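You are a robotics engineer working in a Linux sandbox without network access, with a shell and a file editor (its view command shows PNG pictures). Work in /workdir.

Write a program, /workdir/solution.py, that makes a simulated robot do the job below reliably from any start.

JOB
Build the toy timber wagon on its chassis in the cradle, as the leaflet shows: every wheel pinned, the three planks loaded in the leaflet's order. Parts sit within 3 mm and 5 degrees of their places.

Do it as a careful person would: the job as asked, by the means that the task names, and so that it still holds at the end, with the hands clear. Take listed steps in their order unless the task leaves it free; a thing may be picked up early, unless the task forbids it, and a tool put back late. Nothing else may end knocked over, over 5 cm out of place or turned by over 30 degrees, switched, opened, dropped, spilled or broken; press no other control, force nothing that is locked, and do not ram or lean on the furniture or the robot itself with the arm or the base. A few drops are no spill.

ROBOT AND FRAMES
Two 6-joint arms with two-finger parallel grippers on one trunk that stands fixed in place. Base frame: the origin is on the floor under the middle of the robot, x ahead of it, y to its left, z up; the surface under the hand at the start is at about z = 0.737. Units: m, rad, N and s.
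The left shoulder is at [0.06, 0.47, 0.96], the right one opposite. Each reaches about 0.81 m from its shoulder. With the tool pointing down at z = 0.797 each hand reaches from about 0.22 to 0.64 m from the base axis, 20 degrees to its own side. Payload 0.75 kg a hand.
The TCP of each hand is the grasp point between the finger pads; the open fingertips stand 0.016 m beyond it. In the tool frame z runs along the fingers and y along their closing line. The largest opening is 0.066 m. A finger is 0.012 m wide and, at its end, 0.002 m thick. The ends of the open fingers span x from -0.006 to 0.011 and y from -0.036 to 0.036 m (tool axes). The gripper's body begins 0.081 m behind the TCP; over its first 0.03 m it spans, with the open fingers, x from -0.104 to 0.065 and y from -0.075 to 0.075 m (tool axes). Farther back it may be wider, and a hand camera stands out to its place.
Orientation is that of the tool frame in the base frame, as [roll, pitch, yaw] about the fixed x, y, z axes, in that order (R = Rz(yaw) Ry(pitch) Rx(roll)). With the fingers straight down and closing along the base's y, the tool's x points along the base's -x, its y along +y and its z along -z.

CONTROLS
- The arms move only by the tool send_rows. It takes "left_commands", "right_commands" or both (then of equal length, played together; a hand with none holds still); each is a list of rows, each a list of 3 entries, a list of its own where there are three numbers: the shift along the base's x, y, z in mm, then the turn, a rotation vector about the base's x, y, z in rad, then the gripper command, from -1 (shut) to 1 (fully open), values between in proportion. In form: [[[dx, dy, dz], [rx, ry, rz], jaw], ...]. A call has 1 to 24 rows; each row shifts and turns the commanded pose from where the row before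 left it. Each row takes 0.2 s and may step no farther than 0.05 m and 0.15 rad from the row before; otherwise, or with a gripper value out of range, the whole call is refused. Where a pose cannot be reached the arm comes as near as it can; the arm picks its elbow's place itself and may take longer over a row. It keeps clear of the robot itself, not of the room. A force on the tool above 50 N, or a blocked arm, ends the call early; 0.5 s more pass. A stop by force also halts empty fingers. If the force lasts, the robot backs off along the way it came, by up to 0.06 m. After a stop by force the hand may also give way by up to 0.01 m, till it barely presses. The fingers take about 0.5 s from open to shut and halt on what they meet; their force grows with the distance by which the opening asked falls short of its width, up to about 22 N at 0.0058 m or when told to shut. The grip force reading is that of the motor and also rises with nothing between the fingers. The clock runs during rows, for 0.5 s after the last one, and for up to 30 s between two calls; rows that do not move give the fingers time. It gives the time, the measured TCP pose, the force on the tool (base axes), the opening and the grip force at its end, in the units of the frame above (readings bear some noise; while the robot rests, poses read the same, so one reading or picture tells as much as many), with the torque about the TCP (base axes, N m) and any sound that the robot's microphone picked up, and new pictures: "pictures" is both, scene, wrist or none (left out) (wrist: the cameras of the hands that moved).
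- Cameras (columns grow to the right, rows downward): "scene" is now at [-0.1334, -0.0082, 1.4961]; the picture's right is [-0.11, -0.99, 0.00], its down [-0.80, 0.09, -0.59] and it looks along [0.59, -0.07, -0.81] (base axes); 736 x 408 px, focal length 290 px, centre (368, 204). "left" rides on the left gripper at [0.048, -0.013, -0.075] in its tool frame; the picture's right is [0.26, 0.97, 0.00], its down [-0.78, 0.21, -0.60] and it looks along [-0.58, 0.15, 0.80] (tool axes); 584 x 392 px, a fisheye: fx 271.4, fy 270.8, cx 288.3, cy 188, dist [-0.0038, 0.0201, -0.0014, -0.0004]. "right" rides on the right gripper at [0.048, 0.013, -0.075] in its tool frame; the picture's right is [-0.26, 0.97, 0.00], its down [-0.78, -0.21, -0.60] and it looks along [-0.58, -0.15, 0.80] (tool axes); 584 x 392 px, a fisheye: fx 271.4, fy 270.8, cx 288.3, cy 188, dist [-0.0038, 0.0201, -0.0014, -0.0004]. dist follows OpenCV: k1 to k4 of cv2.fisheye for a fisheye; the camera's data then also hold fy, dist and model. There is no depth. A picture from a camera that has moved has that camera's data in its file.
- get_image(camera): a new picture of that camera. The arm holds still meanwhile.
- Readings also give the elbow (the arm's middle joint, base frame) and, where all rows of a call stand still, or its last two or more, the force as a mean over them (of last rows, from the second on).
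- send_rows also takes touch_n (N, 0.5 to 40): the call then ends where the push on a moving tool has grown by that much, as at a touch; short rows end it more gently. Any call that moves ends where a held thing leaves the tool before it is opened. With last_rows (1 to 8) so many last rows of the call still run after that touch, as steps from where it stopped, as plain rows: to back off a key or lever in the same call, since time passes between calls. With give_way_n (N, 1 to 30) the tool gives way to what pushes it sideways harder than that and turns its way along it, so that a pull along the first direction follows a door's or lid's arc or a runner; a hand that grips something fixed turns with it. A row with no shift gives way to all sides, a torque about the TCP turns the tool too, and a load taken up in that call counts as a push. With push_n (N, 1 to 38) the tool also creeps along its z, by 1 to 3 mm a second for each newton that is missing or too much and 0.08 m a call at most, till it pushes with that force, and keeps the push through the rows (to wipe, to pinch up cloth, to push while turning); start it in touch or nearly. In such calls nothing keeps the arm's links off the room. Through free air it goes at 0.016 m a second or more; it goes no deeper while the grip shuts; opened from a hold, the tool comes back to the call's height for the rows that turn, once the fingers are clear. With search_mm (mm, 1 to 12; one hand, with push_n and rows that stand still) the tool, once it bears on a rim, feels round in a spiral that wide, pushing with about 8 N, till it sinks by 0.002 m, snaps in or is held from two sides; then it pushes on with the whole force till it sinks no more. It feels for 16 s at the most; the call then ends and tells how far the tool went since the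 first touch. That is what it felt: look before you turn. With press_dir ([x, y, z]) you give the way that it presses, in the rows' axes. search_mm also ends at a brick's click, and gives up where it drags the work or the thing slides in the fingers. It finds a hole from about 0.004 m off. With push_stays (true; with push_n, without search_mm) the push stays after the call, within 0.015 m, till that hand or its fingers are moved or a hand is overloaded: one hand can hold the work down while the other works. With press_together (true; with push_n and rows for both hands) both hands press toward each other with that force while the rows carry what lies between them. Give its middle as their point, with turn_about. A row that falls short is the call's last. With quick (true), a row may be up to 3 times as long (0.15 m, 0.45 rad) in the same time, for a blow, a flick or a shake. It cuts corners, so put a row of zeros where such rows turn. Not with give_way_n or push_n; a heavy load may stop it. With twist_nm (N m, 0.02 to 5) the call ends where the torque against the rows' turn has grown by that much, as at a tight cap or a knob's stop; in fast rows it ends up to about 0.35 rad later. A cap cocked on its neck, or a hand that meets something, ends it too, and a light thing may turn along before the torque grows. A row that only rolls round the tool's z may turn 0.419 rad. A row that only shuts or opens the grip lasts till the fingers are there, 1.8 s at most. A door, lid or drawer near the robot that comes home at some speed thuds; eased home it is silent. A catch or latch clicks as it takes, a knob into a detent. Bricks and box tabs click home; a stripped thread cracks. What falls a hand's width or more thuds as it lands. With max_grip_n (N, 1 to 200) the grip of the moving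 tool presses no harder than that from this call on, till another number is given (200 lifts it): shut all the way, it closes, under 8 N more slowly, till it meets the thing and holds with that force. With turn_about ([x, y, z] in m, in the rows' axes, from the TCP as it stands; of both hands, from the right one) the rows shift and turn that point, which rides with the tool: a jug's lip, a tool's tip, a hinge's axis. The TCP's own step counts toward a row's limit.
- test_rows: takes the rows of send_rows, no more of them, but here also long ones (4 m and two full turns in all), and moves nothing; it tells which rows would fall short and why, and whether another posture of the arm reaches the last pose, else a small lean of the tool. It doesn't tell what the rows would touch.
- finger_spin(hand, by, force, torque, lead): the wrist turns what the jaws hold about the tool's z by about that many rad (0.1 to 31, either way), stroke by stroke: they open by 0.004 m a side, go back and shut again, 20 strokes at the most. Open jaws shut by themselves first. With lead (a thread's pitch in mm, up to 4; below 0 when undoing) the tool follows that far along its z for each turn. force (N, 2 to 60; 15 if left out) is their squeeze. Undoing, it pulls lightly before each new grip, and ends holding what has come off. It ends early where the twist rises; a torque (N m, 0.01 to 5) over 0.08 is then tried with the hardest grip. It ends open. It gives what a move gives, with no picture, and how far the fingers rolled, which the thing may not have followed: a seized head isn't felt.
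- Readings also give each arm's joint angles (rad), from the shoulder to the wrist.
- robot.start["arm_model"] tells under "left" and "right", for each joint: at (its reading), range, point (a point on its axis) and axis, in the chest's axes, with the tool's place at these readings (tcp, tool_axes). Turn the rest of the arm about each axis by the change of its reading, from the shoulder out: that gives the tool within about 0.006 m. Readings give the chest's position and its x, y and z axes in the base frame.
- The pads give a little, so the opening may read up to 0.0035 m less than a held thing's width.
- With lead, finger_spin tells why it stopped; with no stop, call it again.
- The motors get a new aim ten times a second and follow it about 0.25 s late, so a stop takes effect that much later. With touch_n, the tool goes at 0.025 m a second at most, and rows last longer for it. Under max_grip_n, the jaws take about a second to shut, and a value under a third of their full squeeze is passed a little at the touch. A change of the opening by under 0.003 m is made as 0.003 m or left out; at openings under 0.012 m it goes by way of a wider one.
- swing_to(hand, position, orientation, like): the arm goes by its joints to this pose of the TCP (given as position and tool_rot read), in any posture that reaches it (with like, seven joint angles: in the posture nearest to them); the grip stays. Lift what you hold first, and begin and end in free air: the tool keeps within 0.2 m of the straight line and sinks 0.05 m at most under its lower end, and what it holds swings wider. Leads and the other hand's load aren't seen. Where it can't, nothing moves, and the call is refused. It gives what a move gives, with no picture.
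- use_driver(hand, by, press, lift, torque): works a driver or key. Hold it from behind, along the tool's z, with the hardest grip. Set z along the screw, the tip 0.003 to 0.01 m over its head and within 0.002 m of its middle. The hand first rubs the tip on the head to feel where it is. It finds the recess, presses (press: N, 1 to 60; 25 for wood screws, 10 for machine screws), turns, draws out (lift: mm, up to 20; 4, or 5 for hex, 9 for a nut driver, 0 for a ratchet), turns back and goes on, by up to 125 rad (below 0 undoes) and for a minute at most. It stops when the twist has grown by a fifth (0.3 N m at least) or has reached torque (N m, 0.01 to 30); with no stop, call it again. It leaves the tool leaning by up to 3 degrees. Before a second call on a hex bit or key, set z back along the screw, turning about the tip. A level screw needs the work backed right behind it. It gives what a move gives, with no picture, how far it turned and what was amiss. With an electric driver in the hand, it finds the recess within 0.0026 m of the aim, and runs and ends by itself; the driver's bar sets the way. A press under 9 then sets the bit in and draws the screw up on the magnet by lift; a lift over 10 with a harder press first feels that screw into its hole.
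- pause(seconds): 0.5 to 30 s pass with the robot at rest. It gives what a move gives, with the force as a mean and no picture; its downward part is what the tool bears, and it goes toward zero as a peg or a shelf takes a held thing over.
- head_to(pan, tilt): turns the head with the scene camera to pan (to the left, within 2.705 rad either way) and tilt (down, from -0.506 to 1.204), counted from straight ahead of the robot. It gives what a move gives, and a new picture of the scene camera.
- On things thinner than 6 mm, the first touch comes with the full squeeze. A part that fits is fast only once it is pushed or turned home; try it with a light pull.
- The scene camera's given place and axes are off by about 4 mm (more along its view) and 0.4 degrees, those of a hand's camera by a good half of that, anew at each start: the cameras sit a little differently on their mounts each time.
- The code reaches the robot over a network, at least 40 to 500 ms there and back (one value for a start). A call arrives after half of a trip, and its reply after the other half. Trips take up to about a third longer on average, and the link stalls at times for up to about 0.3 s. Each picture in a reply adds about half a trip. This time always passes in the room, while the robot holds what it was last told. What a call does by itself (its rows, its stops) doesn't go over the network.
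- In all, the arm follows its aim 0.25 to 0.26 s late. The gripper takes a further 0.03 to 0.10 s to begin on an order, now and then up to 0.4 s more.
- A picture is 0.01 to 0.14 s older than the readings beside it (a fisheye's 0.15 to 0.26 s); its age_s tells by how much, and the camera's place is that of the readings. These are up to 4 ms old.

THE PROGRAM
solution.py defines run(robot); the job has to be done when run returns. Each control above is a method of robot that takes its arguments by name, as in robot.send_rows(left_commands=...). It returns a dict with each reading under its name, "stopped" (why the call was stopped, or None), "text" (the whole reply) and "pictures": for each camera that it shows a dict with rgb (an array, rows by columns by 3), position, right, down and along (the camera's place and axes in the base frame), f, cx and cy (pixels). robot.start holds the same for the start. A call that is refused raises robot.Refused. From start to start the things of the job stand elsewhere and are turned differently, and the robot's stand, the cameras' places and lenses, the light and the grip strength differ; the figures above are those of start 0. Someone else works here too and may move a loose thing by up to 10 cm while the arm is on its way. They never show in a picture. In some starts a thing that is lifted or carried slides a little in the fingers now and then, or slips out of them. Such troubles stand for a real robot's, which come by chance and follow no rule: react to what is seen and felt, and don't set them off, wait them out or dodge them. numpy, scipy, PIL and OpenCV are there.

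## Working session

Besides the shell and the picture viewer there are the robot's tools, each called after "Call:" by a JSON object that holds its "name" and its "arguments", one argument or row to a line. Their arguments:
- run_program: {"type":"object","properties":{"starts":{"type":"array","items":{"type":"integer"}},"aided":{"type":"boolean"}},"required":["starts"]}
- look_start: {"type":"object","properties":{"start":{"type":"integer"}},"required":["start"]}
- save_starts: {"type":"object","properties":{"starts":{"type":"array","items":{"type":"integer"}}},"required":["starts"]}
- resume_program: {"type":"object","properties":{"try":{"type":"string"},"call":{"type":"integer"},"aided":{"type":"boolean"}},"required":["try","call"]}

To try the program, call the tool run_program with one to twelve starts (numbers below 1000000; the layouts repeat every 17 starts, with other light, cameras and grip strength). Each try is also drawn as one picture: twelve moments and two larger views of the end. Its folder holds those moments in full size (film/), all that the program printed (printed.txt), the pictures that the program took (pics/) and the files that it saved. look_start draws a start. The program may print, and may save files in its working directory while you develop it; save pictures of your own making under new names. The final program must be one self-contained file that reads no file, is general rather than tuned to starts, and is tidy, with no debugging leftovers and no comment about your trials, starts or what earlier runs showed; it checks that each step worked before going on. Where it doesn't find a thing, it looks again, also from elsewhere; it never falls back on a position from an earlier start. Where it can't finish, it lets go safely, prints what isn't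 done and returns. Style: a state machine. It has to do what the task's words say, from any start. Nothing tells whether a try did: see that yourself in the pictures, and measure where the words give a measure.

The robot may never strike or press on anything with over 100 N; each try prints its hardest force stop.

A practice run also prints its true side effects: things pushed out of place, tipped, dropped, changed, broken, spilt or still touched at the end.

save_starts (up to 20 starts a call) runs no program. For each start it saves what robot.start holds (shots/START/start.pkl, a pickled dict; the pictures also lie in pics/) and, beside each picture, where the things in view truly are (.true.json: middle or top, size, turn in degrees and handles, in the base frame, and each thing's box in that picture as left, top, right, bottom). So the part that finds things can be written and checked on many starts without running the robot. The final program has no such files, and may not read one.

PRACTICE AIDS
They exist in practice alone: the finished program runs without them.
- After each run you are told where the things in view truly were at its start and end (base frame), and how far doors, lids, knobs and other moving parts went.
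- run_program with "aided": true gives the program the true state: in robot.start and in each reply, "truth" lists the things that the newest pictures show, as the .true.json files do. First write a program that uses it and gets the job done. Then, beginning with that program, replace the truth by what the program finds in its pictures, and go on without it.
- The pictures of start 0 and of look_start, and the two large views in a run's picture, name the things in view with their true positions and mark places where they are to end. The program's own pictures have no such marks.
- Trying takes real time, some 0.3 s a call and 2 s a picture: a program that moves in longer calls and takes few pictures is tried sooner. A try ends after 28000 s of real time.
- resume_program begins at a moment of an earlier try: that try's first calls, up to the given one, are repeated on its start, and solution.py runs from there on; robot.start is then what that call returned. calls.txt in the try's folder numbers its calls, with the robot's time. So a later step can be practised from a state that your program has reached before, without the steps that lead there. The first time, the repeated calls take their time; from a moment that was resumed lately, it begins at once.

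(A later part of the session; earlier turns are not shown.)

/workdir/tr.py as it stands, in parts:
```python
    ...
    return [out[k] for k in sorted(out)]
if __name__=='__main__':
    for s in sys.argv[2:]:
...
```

View /workdir/v/a.png

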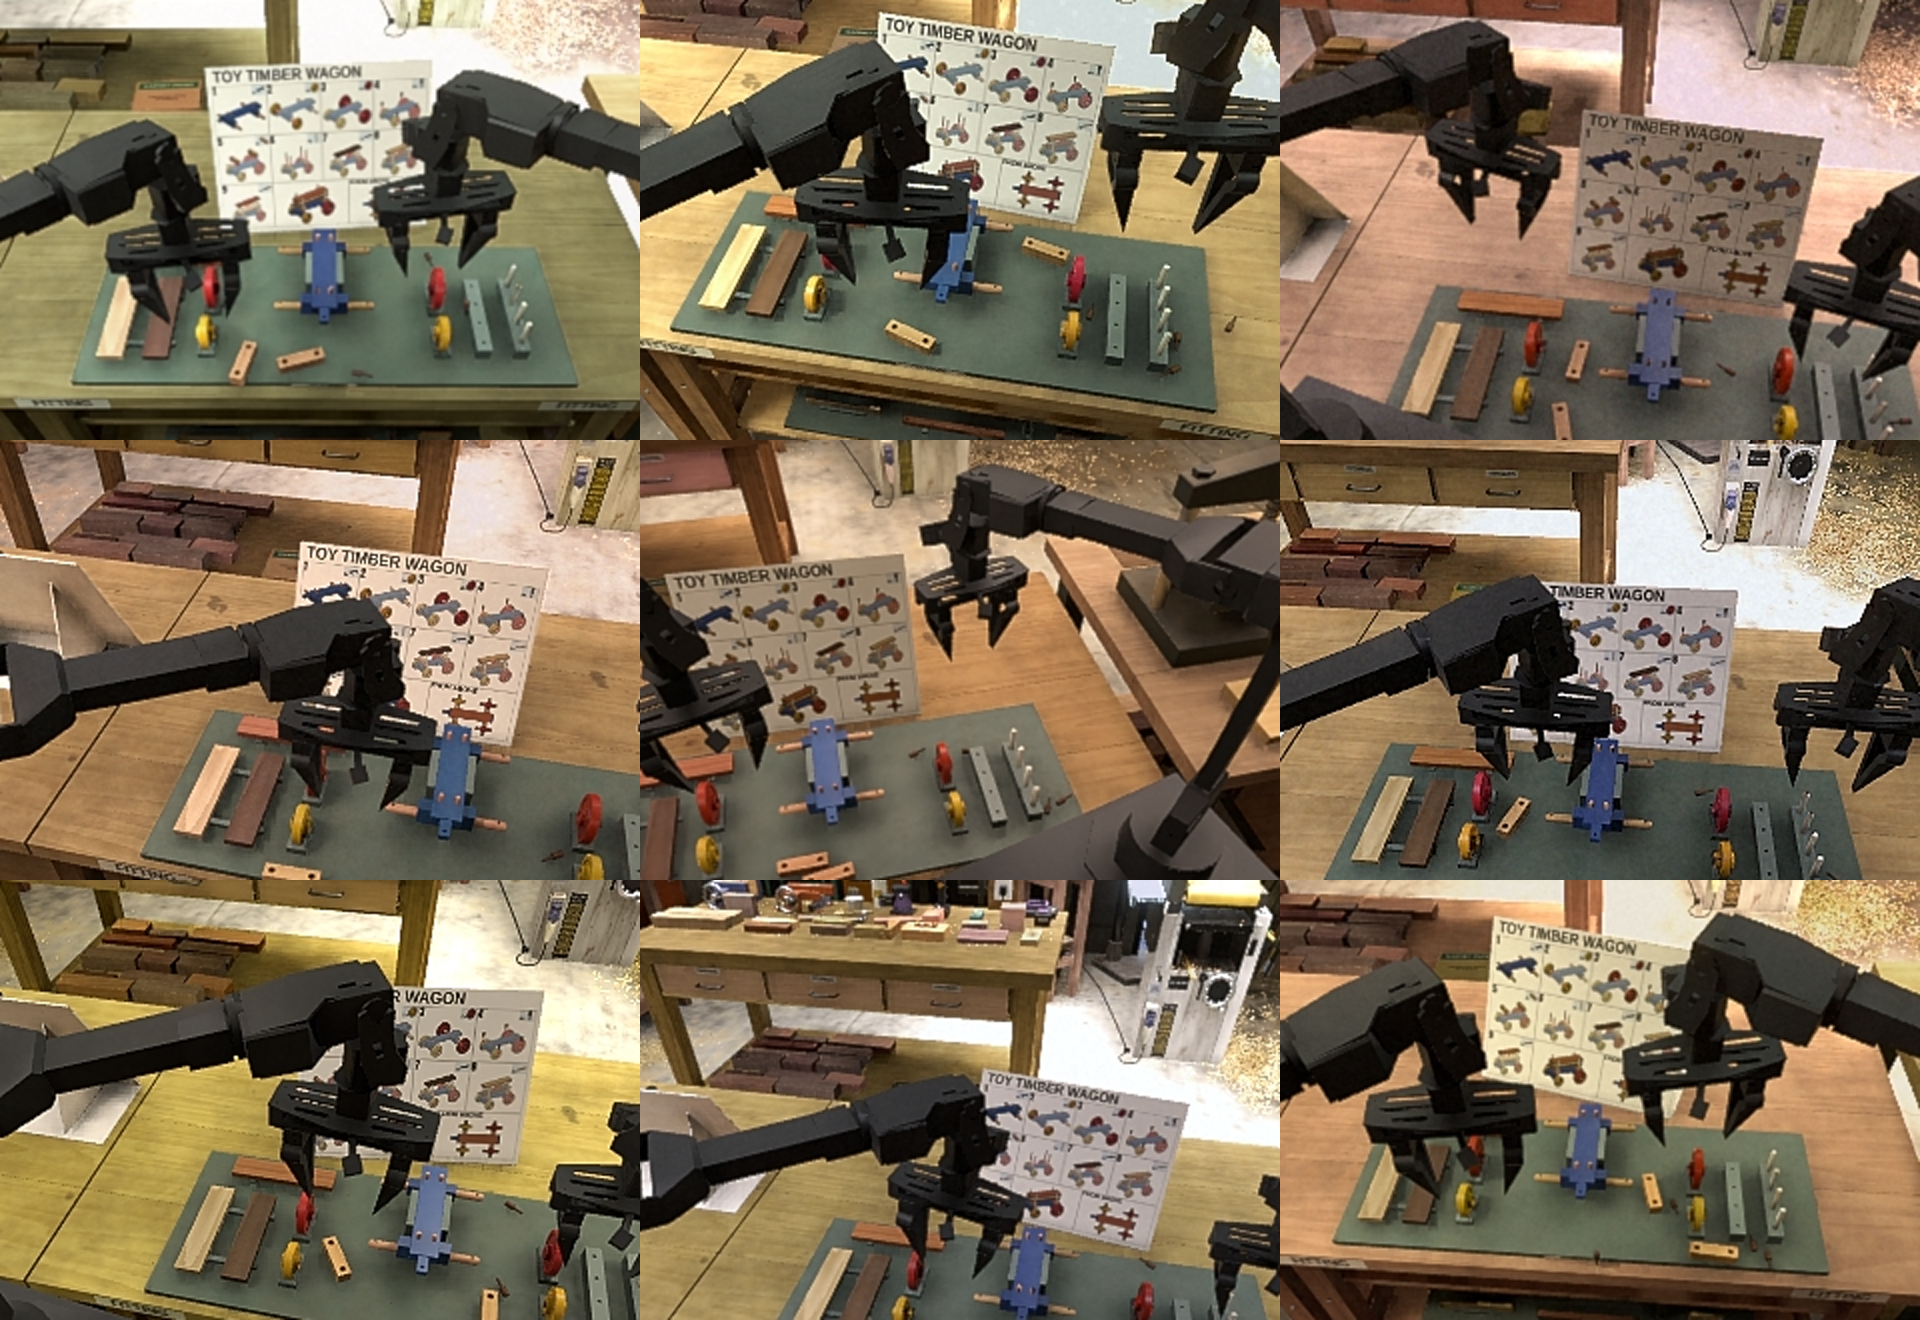

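View /workdir/v/b.png

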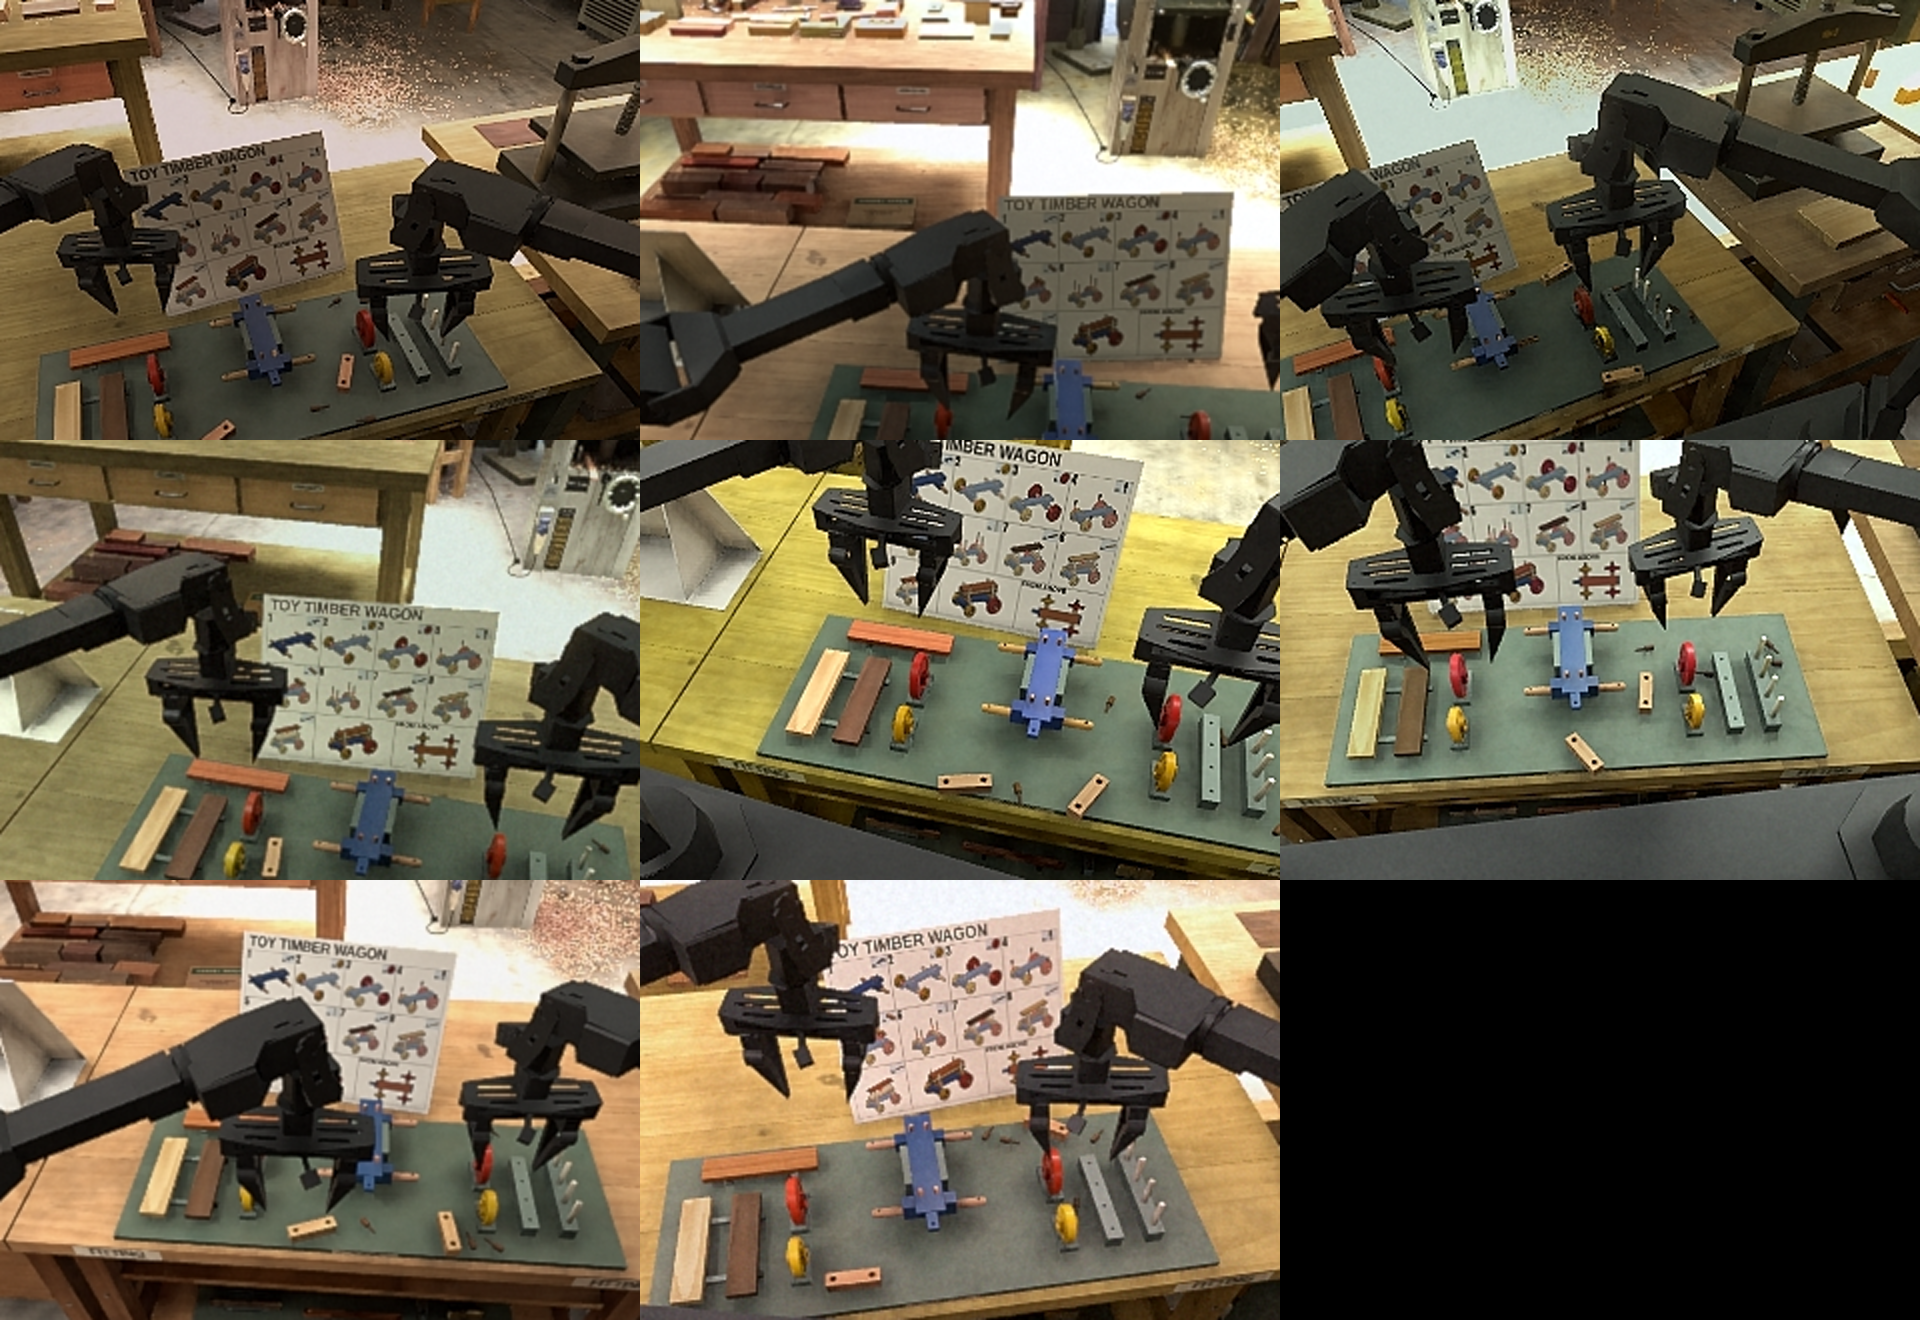

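Call:
{"name": "save_starts", "arguments": {
  "starts": [17,18,19,34,35]
}}

```text
shots/17: start.pkl, pics/000_scene.true.json, pics/000_right.true.json, pics/000_left.true.json
shots/18: start.pkl, pics/000_scene.true.json, pics/000_right.true.json, pics/000_left.true.json
shots/19: start.pkl, pics/000_scene.true.json, pics/000_right.true.json, pics/000_left.true.json
shots/34: start.pkl, pics/000_scene.true.json, pics/000_right.true.json, pics/000_left.true.json
shots/35: start.pkl, pics/000_scene.true.json, pics/000_right.true.json, pics/000_left.true.json
```

```bash
cd /workdir; mkdir -p exp; cat > exp/base.py <<'E'
import numpy as np, pickle, time
from scipy.spatial.transform import Rotation as Rot
np.set_printoptions(precision=4,suppress=True,linewidth=200)
DOWN=np.diag([-1.,1,-1])
def rz(a): return Rot.from_euler('z',a,degrees=True).as_matrix()
def ry(a): return Rot.from_euler('y',a,degrees=True).as_matrix()
def rx(a): return Rot.from_euler('x',a,degrees=True).as_matrix()
def tool(az,tilt,roll=0): return rz(az)@ry(-tilt)@DOWN@rz(roll)
class B:
    def __init__(s,robot):
        s.r=robot; s.last=robot.start; s.log=[]; s.jaw={'left':1,'right':1}
        s.cmd={h:s.pose(h) for h in s.jaw}; s.rec('start',robot.start)
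    def rec(s,tag,rep,**kw):
        s.log.append(dict(tag=tag,rep=rep,cmd={h:(c[0].copy(),c[1].copy()) for h,c in s.cmd.items()},**kw))
        if 'left_position' in rep: s.last=rep
        return rep
    def pose(s,h): return np.array(s.last[h+'_position']),Rot.from_euler('xyz',s.last[h+'_tool_rot']).as_matrix()
    def rows(s,h,rows,tag='',**kw):
        rep=s.r.send_rows(**{h+'_commands':rows},**kw)
        p,R=s.cmd[h]
        for d,r,j in rows:
            p=p+np.array(d)/1000; R=Rot.from_rotvec(r).as_matrix()@R; s.jaw[h]=j
        s.cmd[h]=(p,R)
        s.rec(tag,rep,hand=h,rows=rows,kw=kw)
        m,M=s.pose(h)
        print(tag,h,'t',rep['clock'],'pos',m,'meas-cmd',(m-p)*1000,Rot.from_matrix(M@R.T).as_rotvec(degrees=True).round(2),'F',rep[h+'_ft_force'],'gap',rep[h+'_finger_gap'],rep['stopped'])
        return rep
    def goto(s,h,p,R,jaw=None,tag='',frm='meas',**kw):
        p0,R0=s.pose(h) if frm=='meas' else s.cmd[h]
        d=(np.array(p)-p0)*1000; r=Rot.from_matrix(R@R0.T).as_rotvec()
        n=int(max(np.linalg.norm(d)/35,np.linalg.norm(r)/0.12))+1
        j=s.jaw[h] if jaw is None else jaw
        rows=[[(d/n).tolist(),(r/n).tolist(),j]]*n+[[[0,0,0],[0,0,0],j]]*2
        while len(rows)>24:
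            s.rows(h,rows[:24],tag); rows=rows[24:]
        rep=s.rows(h,rows,tag,**kw)
        print('    meas-target',(s.pose(h)[0]-p)*1000)
        return rep
    def save(s): pickle.dump(s.log,open('log.pkl','wb'))
E
cat exp/base.py - > solution.py <<'E'
def run(robot):
    b=B(robot)
    try:
        print([k for k in dir(robot) if not k.startswith('_')])
        o=np.array([0.48,-0.044,0.745]); M=rz(-3.3)
        W=lambda x,y,z:o+M@np.array([x,y,z])/1000
        b.goto('left',[0.3,0.3,1.0],tool(-30,0))
        r=b.goto('right',[0.3,-0.35,1.0],tool(30,0),pictures='scene')
        print(r['text']); print(r.keys())
        for t in r['truth']: print(t)
        for i in range(3): b.rows('right',[[[0,0,0],[0,0,0],1]],'zero')
        for i in range(6): b.rows('right',[[[1,0,0],[0,0,0],1]],'x+1')
        for i in range(6): b.rows('right',[[[-1,0,0],[0,0,0],1]],'x-1')
        for i in range(6): b.rows('right',[[[0,0,1],[0,0,0],1]],'z+1')
        for i in range(6): b.rows('right',[[[0,0,-1],[0,0,0],1]],'z-1')
        for p,R in [(W(0,0,200),tool(0,0)),(W(-60,0,130),tool(0,0)),(W(50,0,130),tool(0,10)),(W(0,-40,150),tool(87,0)),(W(-60,-70,110),tool(87,20)),(W(60,-70,110),tool(87,20)),
                    (W(-60,-70,100),tool(0,20)),(W(-95,-195,100),tool(0,0)),(W(-50,-195,120),tool(87,20)),(W(-50,-290,130),tool(0,0)),(W(69,-131,50),tool(60,10)),(W(-37,-122,60),tool(60,0))]:
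            r=b.goto('right',p,R,pictures='wrist')
        for t in r['truth']: print(t)
        r=b.goto('right',W(40,0,200),tool(0,40),pictures='wrist')
        for j in (0.5,0,-0.5,-0.7,-1):
            b.rows('right',[[[0,0,0],[0,0,0],j]]*4,'jaw',pictures='wrist')
        b.goto('right',[0.3,-0.35,1.0],tool(30,0),jaw=1)
        for p,R in [(W(-50,300,150),tool(0,0)),(W(50,250,150),tool(0,0)),(W(-50,195,120),tool(-93,20)),(W(0,40,150),tool(-93,10)),(W(-154,-8,70),tool(-56,10))]:
            r=b.goto('left',p,R,pictures='wrist')
            print([t['name'] for t in r['truth']])
        print(robot.test_rows(left_commands=[[[500,0,0],[0,0,0],1]]))
        r=robot.get_image(camera='left'); print(r.keys(), r['text'])
    finally: b.save()
E
```

```text
(no output)
```

Call:
{"name": "run_program", "arguments": {
  "starts": [14],
  "aided": true
}}

```text
start 14: the program ran to its end; ended at 94 s after 55 calls; force stops 0; side effects: none; picture: runs/004_start14/film.png
truly, at the start (base frame, m): small wheel middle [0.394, 0.161, 0.774], turned -3.0 degrees; linchpin middle [0.471, -0.281, 0.75], turned -19.0 degrees; small wheel middle [0.371, -0.238, 0.774], turned -3.0 degrees; linchpin middle [0.544, -0.183, 0.75], turned 6.0 degrees; large wheel middle [0.492, 0.156, 0.782], turned -169.0 degrees; linchpin middle [0.479, -0.412, 0.75], turned -10.0 degrees; large wheel middle [0.469, -0.244, 0.782], turned -169.0 degrees; wagon bolster middle [0.435, -0.167, 0.755], turned -11.0 degrees; wagon bolster middle [0.322, -0.044, 0.755], turned -150.0 degrees; wagon stake middle [0.349, -0.369, 0.785], turned -93.0 degrees; wagon stake middle [0.393, -0.372, 0.785], turned -93.0 degrees; wagon stake middle [0.437, -0.374, 0.785], turned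 -93.0 degrees; wagon stake middle [0.481, -0.377, 0.785], turned -93.0 degrees; dark toy plank middle [0.448, 0.241, 0.759], turned -93.0 degrees; pale toy plank middle [0.452, 0.317, 0.759], turned -93.0 degrees; reddish toy plank middle [0.6, 0.213, 0.759], turned -3.0 degrees
truly, at the end (base frame, m): small wheel middle [0.394, 0.161, 0.774], turned -3.0 degrees; linchpin middle [0.471, -0.281, 0.75], turned -19.0 degrees; small wheel middle [0.371, -0.238, 0.774], turned -3.0 degrees; linchpin middle [0.544, -0.183, 0.75], turned 6.0 degrees; large wheel middle [0.492, 0.156, 0.782], turned -156.0 degrees; linchpin middle [0.479, -0.412, 0.75], turned -10.0 degrees; large wheel middle [0.469, -0.244, 0.782], turned -150.0 degrees; wagon bolster middle [0.435, -0.167, 0.755], turned -11.0 degrees; wagon bolster middle [0.322, -0.044, 0.755], turned -150.0 degrees; wagon stake middle [0.349, -0.369, 0.785], turned -93.0 degrees; wagon stake middle [0.393, -0.372, 0.785], turned -93.0 degrees; wagon stake middle [0.437, -0.374, 0.785], turned -93.0 degrees; wagon stake middle [0.481, -0.377, 0.785], turned -93.0 degrees; dark toy plank middle [0.448, 0.241, 0.759], turned -93.0 degrees; pale toy plank middle [0.452, 0.317, 0.759], turned -93.0 degrees; reddish toy plank middle [0.6, 0.213, 0.759], turned -3.0 degrees
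 short by 0.392 m and 0.0 rad; no clear posture reaches the last pose from here)', 'truth': [{'name': 'small wheel', 'centre': [0.394, 0.161, 0.774], 'size': [0.058, 0.058, 0.027], 'yaw': -3.0, 'tilt': 90, 'foot_top_z': [0.745, 0.803]}, {'name': 'small wheel', 'centre': [0.371, -0.238, 0.774], 'size': [0.058, 0.058, 0.027], 'yaw': -3.0, 'tilt': 90, 'foot_top_z': [0.745, 0.803]}, {'name': 'linchpin', 'centre': [0.544, -0.183, 0.75], 'size': [0.011, 0.011, 0.036], 'yaw': 6.0, 'tilt': 90, 'foot_top_z': [0.744, 0.757]}, {'name': 'large wheel', 'centre': [0.492, 0.156, 0.782], 'size': [0.074, 0.074, 0.027], 'yaw': -156.0, 'tilt': 90, 'foot_top_z': [0.745, 0.819]}, {'name': 'large wheel', 'centre': [0.469, -0.244, 0.782], 'size': [0.074, 0.074, 0.027], 'yaw': -150.0, 'tilt': 90, 'foot_top_z': [0.745, 0.819]}, {'name': 'wagon bolster', 'centre': [0.435, -0.167, 0.755], 'size': [0.078, 0.021, 0.02], 'yaw': -11.0, 'tilt': 0, 'foot_top_z': [0.745, 0.765]}, {'name': 'wagon bolster', 'centre': [0.322, -0.044, 0.755], 'size': [0.078, 0.021, 0.02], 'yaw': -150.0, 'tilt': 0, 'foot_top_z': [0.745, 0.765]}, {'name': 'wagon stake', 'centre': [0.349, -0.369, 0.785], 'size': [0.01, 0.01, 0.063], 'yaw': -93.0, 'tilt': 0, 'foot_top_z': [0.754, 0.816]}, {'name': 'wagon stake', 'centre': [0.393, -0.372, 0.785], 'size': [0.01, 0.01, 0.063], 'yaw': -93.0, 'tilt': 0, 'foot_top_z': [0.754, 0.816]}, {'name': 'wagon stake', 'centre': [0.437, -0.374, 0.785], 'size': [0.01, 0.01, 0.063], 'yaw': -93.0, 'tilt': 0, 'foot_top_z': [0.754, 0.816]}, {'name': 'wagon stake', 'centre': [0.481, -0.377, 0.785], 'size': [0.01, 0.01, 0.063], 'yaw': -93.0, 'tilt': 0, 'foot_top_z': [0.754, 0.816]}, {'name': 'dark toy plank', 'centre': [0.448, 0.241, 0.759], 'size': [0.043, 0.186, 0.012], 'yaw': -93.0, 'tilt': 0, 'foot_top_z':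 [0.753, 0.765]}, {'name': 'pale toy plank', 'centre': [0.452, 0.317, 0.759], 'size': [0.043, 0.186, 0.012], 'yaw': -93.0, 'tilt': 0, 'foot_top_z': [0.753, 0.765]}, {'name': 'reddish toy plank', 'centre': [0.6, 0.213, 0.759], 'size': [0.043, 0.186, 0.012], 'yaw': -3.0, 'tilt': 0, 'foot_top_z': [0.753, 0.765]}, {'name': 'wagon jig board', 'centre': [0.466, -0.043, 0.769], 'size': [0.84, 0.332, 0.072], 'yaw': -93.0, 'tilt': 0, 'foot_top_z': [0.733, 0.805]}, {'name': 'wagon chassis', 'centre': [0.495, -0.045, 0.793], 'size': [0.174, 0.229, 0.056], 'yaw': -93.0, 'tilt': 0, 'foot_top_z': [0.765, 0.821]}], 'pictures': {}}
dict_keys(['stopped', 'text', 'taken', 'truth', 'pictures']) taken
```

```bash
cd /workdir; ls runs/004_start14 runs/004_start14/pics | tr '\n' ' '; grep -v "^{'name\|^\['small" runs/004_start14/printed.txt | cut -c1-200 | sed -n '1,8p;22,85p'; head -5 runs/004_start14/calls.txt | cut -c1-200
```

```text
runs/004_start14: calls.txt film film.png log.pkl pics printed.txt solution.py  runs/004_start14/pics: 000_left.json 000_left.png 000_right.json 000_right.png 000_scene.json 000_scene.png 002_scene.json 002_scene.png 034_right.json 034_right.png 036_right.json 036_right.png 037_right.json 037_right.png 038_right.json 038_right.png 040_right.json 040_right.png 041_right.json 041_right.png 042_right.json 042_right.png 044_right.json 044_right.png 045_right.json 045_right.png 047_right.json 047_right.png 048_right.json 048_right.png 050_right.json 050_right.png 051_right.json 051_right.png 053_right.json 053_right.png 054_right.json 054_right.png 055_right.json 055_right.png 057_right.json 057_right.png 058_right.json 058_right.png 061_left.json 061_left.png 062_left.json 062_left.png 063_left.json 063_left.png 065_left.json 065_left.png 066_left.json 066_left.png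 068_left.json 068_left.png ['Refused', 'start']
 left t 2.5 pos [0.2995 0.3004 1.0021] meas-cmd [-0.5  0.4  2.1] [-0.57  0.79  0.12] F [2.0, -1.9, 0.5] gap 0.0661 None
    meas-target [-0.5  0.4  2.1]
 right t 4.7 pos [ 0.2987 -0.3469  1.0041] meas-cmd [-1.   3.3  4.1] [ 0.83  0.35 -0.  ] F [1.7, 1.7, 0.3] gap 0.0661 None
    meas-target [-1.3  3.1  4.1]
clock: 4.7
left_position: [0.2995, 0.3004, 1.0021]
left_tool_rot: [-3.126, -0.007, 2.62]
right_gripper_force: 0.0
right_joint angles: [0.466, -0.278, 0.0, 2.054, 0.014, 1.367, -0.063]
right_elbow: [0.0379, -0.4811, 1.265]
right joints allow a turn about the tool's z of: [2.967, -2.967]
chest position: [-0.0001, 0.0001, 0.96]
chest axes: [[1.0, 0.0, 0.0], [0.0, 1.0, 0.0], [0.0, 0.0, 1.0]]
head pan, tilt: [-0.126, 1.103]
dict_keys(['stopped', 'text', 'clock', 'left_position', 'left_tool_rot', 'left_ft_force', 'left_mean force', 'left_wrist_torque', 'left_finger_gap', 'left_gripper_force', 'left_joint angles', 'left_el
zero right t 5.7 pos [ 0.2987 -0.3469  1.0041] meas-cmd [-1.   3.3  4.1] [ 0.83  0.35 -0.  ] F [1.8, 0.7, 1.4] gap 0.0661 None
zero right t 6.7 pos [ 0.2987 -0.3469  1.0041] meas-cmd [-1.   3.3  4.1] [ 0.83  0.35 -0.  ] F [2.0, 1.2, 0.3] gap 0.0661 None
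zero right t 7.6 pos [ 0.2987 -0.3469  1.0041] meas-cmd [-1.   3.3  4.1] [ 0.83  0.35 -0.  ] F [3.1, 1.4, 0.1] gap 0.0661 None
x+1 right t 8.5 pos [ 0.2992 -0.3481  1.0039] meas-cmd [-1.5  2.1  3.9] [ 0.83  0.35 -0.  ] F [0.7, 1.0, 0.1] gap 0.0661 None
x+1 right t 9.4 pos [ 0.2998 -0.3491  1.0038] meas-cmd [-1.9  1.1  3.8] [ 0.83  0.35 -0.  ] F [0.1, 0.2, 0.0] gap 0.0661 None
x+1 right t 10.4 pos [ 0.3    -0.3496  1.0038] meas-cmd [-2.7  0.6  3.8] [ 0.83  0.35 -0.  ] F [-1.9, 0.2, -1.2] gap 0.0661 None
x+1 right t 11.3 pos [ 0.3004 -0.3505  1.0034] meas-cmd [-3.3 -0.3  3.4] [ 0.77  0.45 -0.  ] F [-1.3, -1.3, -1.3] gap 0.0661 None
x+1 right t 12.3 pos [ 0.3006 -0.3507  1.0027] meas-cmd [-4.1 -0.5  2.7] [ 0.79  0.53 -0.  ] F [-1.6, -0.5, 0.0] gap 0.0661 None
x+1 right t 13.2 pos [ 0.3017 -0.3506  1.0025] meas-cmd [-4.  -0.4  2.5] [ 0.79  0.53 -0.  ] F [-2.2, -0.4, -0.1] gap 0.0661 None
x-1 right t 14.1 pos [ 0.3017 -0.3506  1.0025] meas-cmd [-3.  -0.4  2.5] [ 0.79  0.53 -0.  ] F [-1.2, -0.2, -0.9] gap 0.0661 None
x-1 right t 15.1 pos [ 0.3017 -0.3506  1.0025] meas-cmd [-2.  -0.4  2.5] [ 0.79  0.53 -0.  ] F [-0.3, -0.2, -0.9] gap 0.0661 None
x-1 right t 16.0 pos [ 0.3017 -0.3506  1.0025] meas-cmd [-1.  -0.4  2.5] [ 0.79  0.53 -0.  ] F [1.0, 0.6, 0.1] gap 0.0661 None
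x-1 right t 16.9 pos [ 0.3017 -0.3506  1.0026] meas-cmd [ 0.  -0.4  2.6] [ 0.79  0.53 -0.  ] F [1.1, -0.2, 0.7] gap 0.0661 None
x-1 right t 17.9 pos [ 0.3017 -0.3507  1.0029] meas-cmd [ 1.  -0.5  2.9] [ 0.79  0.53 -0.  ] F [0.9, 1.2, -0.9] gap 0.0661 None
x-1 right t 18.9 pos [ 0.3019 -0.3506  1.0029] meas-cmd [ 2.2 -0.4  2.9] [ 0.82  0.48 -0.  ] F [2.7, 1.3, -0.3] gap 0.0661 None
z+1 right t 19.8 pos [ 0.3018 -0.3506  1.0029] meas-cmd [ 2.1 -0.4  1.9] [ 0.82  0.48 -0.  ] F [1.3, 0.7, 0.0] gap 0.0661 None
z+1 right t 20.7 pos [ 0.3013 -0.3509  1.003 ] meas-cmd [ 1.6 -0.7  1. ] [ 0.74  0.63 -0.01] F [1.7, 1.1, 0.0] gap 0.0661 None
z+1 right t 21.7 pos [ 0.3002 -0.3517  1.003 ] meas-cmd [ 0.5 -1.5  0. ] [ 0.54  0.85 -0.01] F [0.1, -0.3, -0.6] gap 0.0661 None
z+1 right t 22.6 pos [ 0.3001 -0.3517  1.003 ] meas-cmd [ 0.4 -1.5 -1. ] [ 0.49  0.95 -0.01] F [0.5, -0.1, -1.0] gap 0.0661 None
z+1 right t 23.5 pos [ 0.2994 -0.3518  1.0029] meas-cmd [-0.3 -1.6 -2.1] [ 0.37  1.14 -0.01] F [-0.3, -0.9, -1.2] gap 0.0661 None
z+1 right t 24.5 pos [ 0.2999 -0.3518  1.0041] meas-cmd [ 0.2 -1.6 -1.9] [ 0.37  1.14 -0.12] F [-0.2, -1.0, -0.8] gap 0.0661 None
z-1 right t 25.4 pos [ 0.2998 -0.3518  1.0046] meas-cmd [ 0.1 -1.6 -0.4] [ 0.54  0.97 -0.12] F [1.0, 0.5, -1.3] gap 0.0661 None
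z-1 right t 26.3 pos [ 0.2999 -0.3518  1.0046] meas-cmd [ 0.2 -1.6  0.6] [ 0.54  0.97 -0.12] F [0.0, 0.6, -1.5] gap 0.0661 None
z-1 right t 27.3 pos [ 0.3005 -0.3514  1.0044] meas-cmd [ 0.8 -1.2  1.4] [ 0.57  0.8  -0.12] F [1.2, 0.0, -0.2] gap 0.0661 None
z-1 right t 28.2 pos [ 0.3009 -0.3511  1.0046] meas-cmd [ 1.2 -0.9  2.6] [ 0.69  0.6  -0.12] F [1.4, -0.1, -0.5] gap 0.0661 None
z-1 right t 29.2 pos [ 0.301  -0.351   1.0046] meas-cmd [ 1.3 -0.8  3.6] [ 0.69  0.6  -0.12] F [1.3, -0.8, 0.4] gap 0.0661 None
z-1 right t 30.2 pos [ 0.3022 -0.3502  1.0047] meas-cmd [2.5 0.  4.7] [ 0.89  0.25 -0.12] F [1.2, 0.4, 0.7] gap 0.0661 None
 right t 33.3 pos [ 0.4661 -0.0642  0.9352] meas-cmd [-11.4 -20.2  -5.1] [-0.3   0.68  1.76] F [-2.4, -2.6, -0.5] gap 0.0661 None
    meas-target [-13.9 -20.2  -9.8]
 right t 35.2 pos [ 0.4202 -0.0422  0.8701] meas-cmd [-11.2995 -21.8538 -10.    ] [-0.91  0.55  1.44] F [3.8, 4.1, -0.2] gap 0.0661 None
    meas-target [ 0.1005 -1.6538 -4.9   ]
 right t 36.9 pos [ 0.5014 -0.0432  0.8778] meas-cmd [-39.8166 -18.1756  -7.2   ] [-0.69  3.02  1.33] F [-0.7, 0.0, 0.5] gap 0.0661 None
    meas-target [-28.5171   3.6782   2.8   ]
 right t 40.9 pos [ 0.4778 -0.0833  0.8852] meas-cmd [-39.714 -17.542 -17.   ] [-3.13  2.84  1.47] F [3.8, 4.2, -0.6] gap 0.0661 None
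    meas-target [ 0.1026  0.6337 -9.8   ]
 right t 42.8 pos [ 0.4182 -0.1113  0.8611] meas-cmd [-37.584  -18.4119 -10.9   ] [-2.84  2.13  1.71] F [3.3, 3.1, -0.7] gap 0.0661 None
    meas-target [ 2.13   -0.8699  6.1   ]
 right t 44.8 pos [ 0.5332 -0.1198  0.8601] meas-cmd [-40.2551 -20.8741  -5.8   ] [-2.46  2.08  1.6 ] F [-3.8, -2.2, 0.2] gap 0.0661 None
    meas-target [-2.671  -2.4622  5.1   ]
 right t 48.7 pos [ 0.4204 -0.111   0.8437] meas-cmd [-35.9251 -21.444   -7.1   ] [-0.88  2.47  1.5 ] F [1.2, 0.9, -1.6] gap 0.0661 None
    meas-target [ 4.33   -0.5699 -1.3   ]
 right t 50.7 pos [ 0.372  -0.2297  0.8494] meas-cmd [-37.8576 -17.936   -2.7   ] [0.06 2.39 1.62] F [2.7, 2.3, -0.7] gap 0.0661 None
    meas-target [-1.9325  3.5081  4.4   ]
 right t 54.6 pos [ 0.4173 -0.2383  0.8686] meas-cmd [-39.4155 -20.4375   0.9   ] [-1.88  1.71  1.96] F [-2.1, -0.2, 0.6] gap 0.0661 None
    meas-target [-1.5579 -2.5015  3.6   ]
 right t 58.4 pos [ 0.4123 -0.3282  0.8745] meas-cmd [-40.5049 -17.9966   0.4   ] [0.59 2.62 1.89] F [-2.3, -0.5, -0.7] gap 0.0661 None
    meas-target [-1.0893  2.4409 -0.5   ]
 right t 61.5 pos [ 0.5424 -0.1849  0.7926] meas-cmd [-39.4496 -24.1419  -2.    ] [-1.67  2.77  1.  ] F [-4.1, -1.8, 0.7] gap 0.0661 None
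    meas-target [ 1.0553 -6.1453 -2.4   ]
 right t 63.6 pos [ 0.4381 -0.161   0.7987] meas-cmd [-37.3881 -21.474   -8.3   ] [-1.79  3.14  1.44] F [2.3, 2.0, -1.9] gap 0.0661 None
    meas-target [ 2.0615  2.6678 -6.3   ]
 right t 67.1 pos [ 0.5223 -0.0476  0.9472] meas-cmd [-35.0218 -22.7715  -6.1   ] [-1.35  2.84  1.57] F [-2.7, -3.7, 0.6] gap 0.0661 None
    meas-target [ 2.3663 -1.2974  2.2   ]
jaw right t 69.0 pos [ 0.523  -0.0477  0.9482] meas-cmd [-34.3218 -22.8715  -5.1   ] [-1.21  2.44  1.39] F [-0.6, -1.0, 0.3] gap 0.0501 None
jaw right t 70.9 pos [ 0.5233 -0.0468  0.9485] meas-cmd [-34.0218 -21.9715  -4.8   ] [-1.    2.33  1.58] F [-0.4, -0.9, 0.6] gap 0.033 None
jaw right t 73.1 pos [ 0.523  -0.0473  0.9476] meas-cmd [-34.3218 -22.4715  -5.7   ] [-1.26  2.44  1.47] F [0.1, -0.4, 0.5] gap 0.0171 None
1 2.5 s send_rows
2 4.7 s send_rows
3 5.7 s send_rows
4 6.7 s send_rows
5 7.6 s send_rows
```

View /workdir/runs/004_start14/film.png

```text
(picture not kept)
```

```bash
cd /workdir; cat > mont.py <<'E'
import cv2,sys,numpy as np
def mont(ims,out='v/a.png',cols=2,k=1.6,labels=None):
    o=[]
    for i,a in enumerate(ims):
        a=cv2.resize(np.ascontiguousarray(a),None,fx=k,fy=k,interpolation=cv2.INTER_CUBIC if k>=1 else cv2.INTER_AREA)
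        if labels: cv2.putText(a,str(labels[i]),(5,18),0,0.55,(0,255,255),2)
        o.append(a)
    h=max(a.shape[0] for a in o); w=max(a.shape[1] for a in o)
    o=[np.pad(a,((0,h-a.shape[0]),(0,w-a.shape[1]),(0,0))) for a in o]
    while len(o)%cols: o.append(o[0]*0)
    cv2.imwrite(out,np.vstack([np.hstack(o[i:i+cols]) for i in range(0,len(o),cols)]))
if __name__=='__main__':
    cols=int(sys.argv[1]);k=float(sys.argv[2]);fs=sys.argv[3:]
    mont([cv2.imread(f) if 'scene' in f or 'film' in f else cv2.imread(f)[::-1,::-1] for f in fs],cols=cols,k=k,labels=[f.split('/')[-1] for f in fs])
E
P=runs/004_start14/pics; python3 mont.py 3 1.1 $P/0{34,36,37,38,40,41,42,44,45,47,48,50}_right.png; grep -A1 "^ left\|^jaw" runs/004_start14/printed.txt | cut -c1-150 | tail -16; grep "^dict_keys" runs/004_start14/printed.txt; grep "^{'stopped" runs/004_start14/printed.txt | cut -c1-400
```

```text
 right t 80.3 pos [ 0.2987 -0.3435  1.0092] meas-cmd [-35.7218 -15.6715   3.5   ] [-0.37  2.39  1.34] F [2.3, 0.6, 0.7] gap 0.0661 None
--
 left t 82.7 pos [0.4405 0.2599 0.8909] meas-cmd [-7.4521  2.0193 -2.    ] [-0.4   0.46 -0.49] F [-2.9, 1.4, 0.1] gap 0.0661 None
    meas-target [-6.8521  1.5193 -4.1   ]
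--
 left t 84.7 pos [0.5457 0.202  0.8955] meas-cmd [-6.0602  1.312  -1.5   ] [-0.31  0.45 -0.58] F [-4.0, 2.1, 0.1] gap 0.0661 None
    meas-target [ 1.3919 -0.7073  0.5   ]
--
 left t 88.8 pos [0.4469 0.1583 0.8589] meas-cmd [-0.4681  6.0571 -7.6   ] [0.66 2.9  0.23] F [2.4, -1.3, -1.0] gap 0.0661 None
    meas-target [ 5.5921  4.7451 -6.1   ]
--
 left t 90.7 pos [0.4759 0.0138 0.8953] meas-cmd [-6.8707 23.9235 -7.3   ] [-0.7   2.69 -0.35] F [-2.0, 2.8, 1.2] gap 0.0661 None
    meas-target [-6.4026 17.8663  0.3   ]
--
 left t 93.3 pos [ 0.3264 -0.0445  0.8114] meas-cmd [ -6.2655  22.5453 -10.9   ] [-0.81  1.1  -0.07] F [0.7, -2.2, 0.4] gap 0.0661 None
    meas-target [ 0.6052 -1.3781 -3.6   ]
dict_keys(['stopped', 'text', 'clock', 'left_position', 'left_tool_rot', 'left_ft_force', 'left_mean force', 'left_wrist_torque', 'left_finger_gap', 'left_gripper_force', 'left_joint angles', 'left_elbow', 'right_position', 'right_tool_rot', 'right_ft_force', 'right_mean force', 'right_wrist_torque', 'right_finger_gap', 'right_gripper_force', 'right_joint angles', 'right_elbow', "right joints allow a turn about the tool's z of", 'chest position', 'chest axes', 'head pan, tilt', 'truth', 'pictures'])
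dict_keys(['stopped', 'text', 'taken', 'truth', 'pictures']) taken
{'stopped': None, 'text': 'left hand would fall short: row 1 (row 1: joint 2 at its end (1 is at the shoulder); short by 0.392 m and 0.0 rad; no clear posture reaches the last pose from here)', 'left hand would fall short': 'row 1 (row 1: joint 2 at its end (1 is at the shoulder); short by 0.392 m and 0.0 rad; no clear posture reaches the last pose from here)', 'truth': [{'name': 'small wheel', 'c
```

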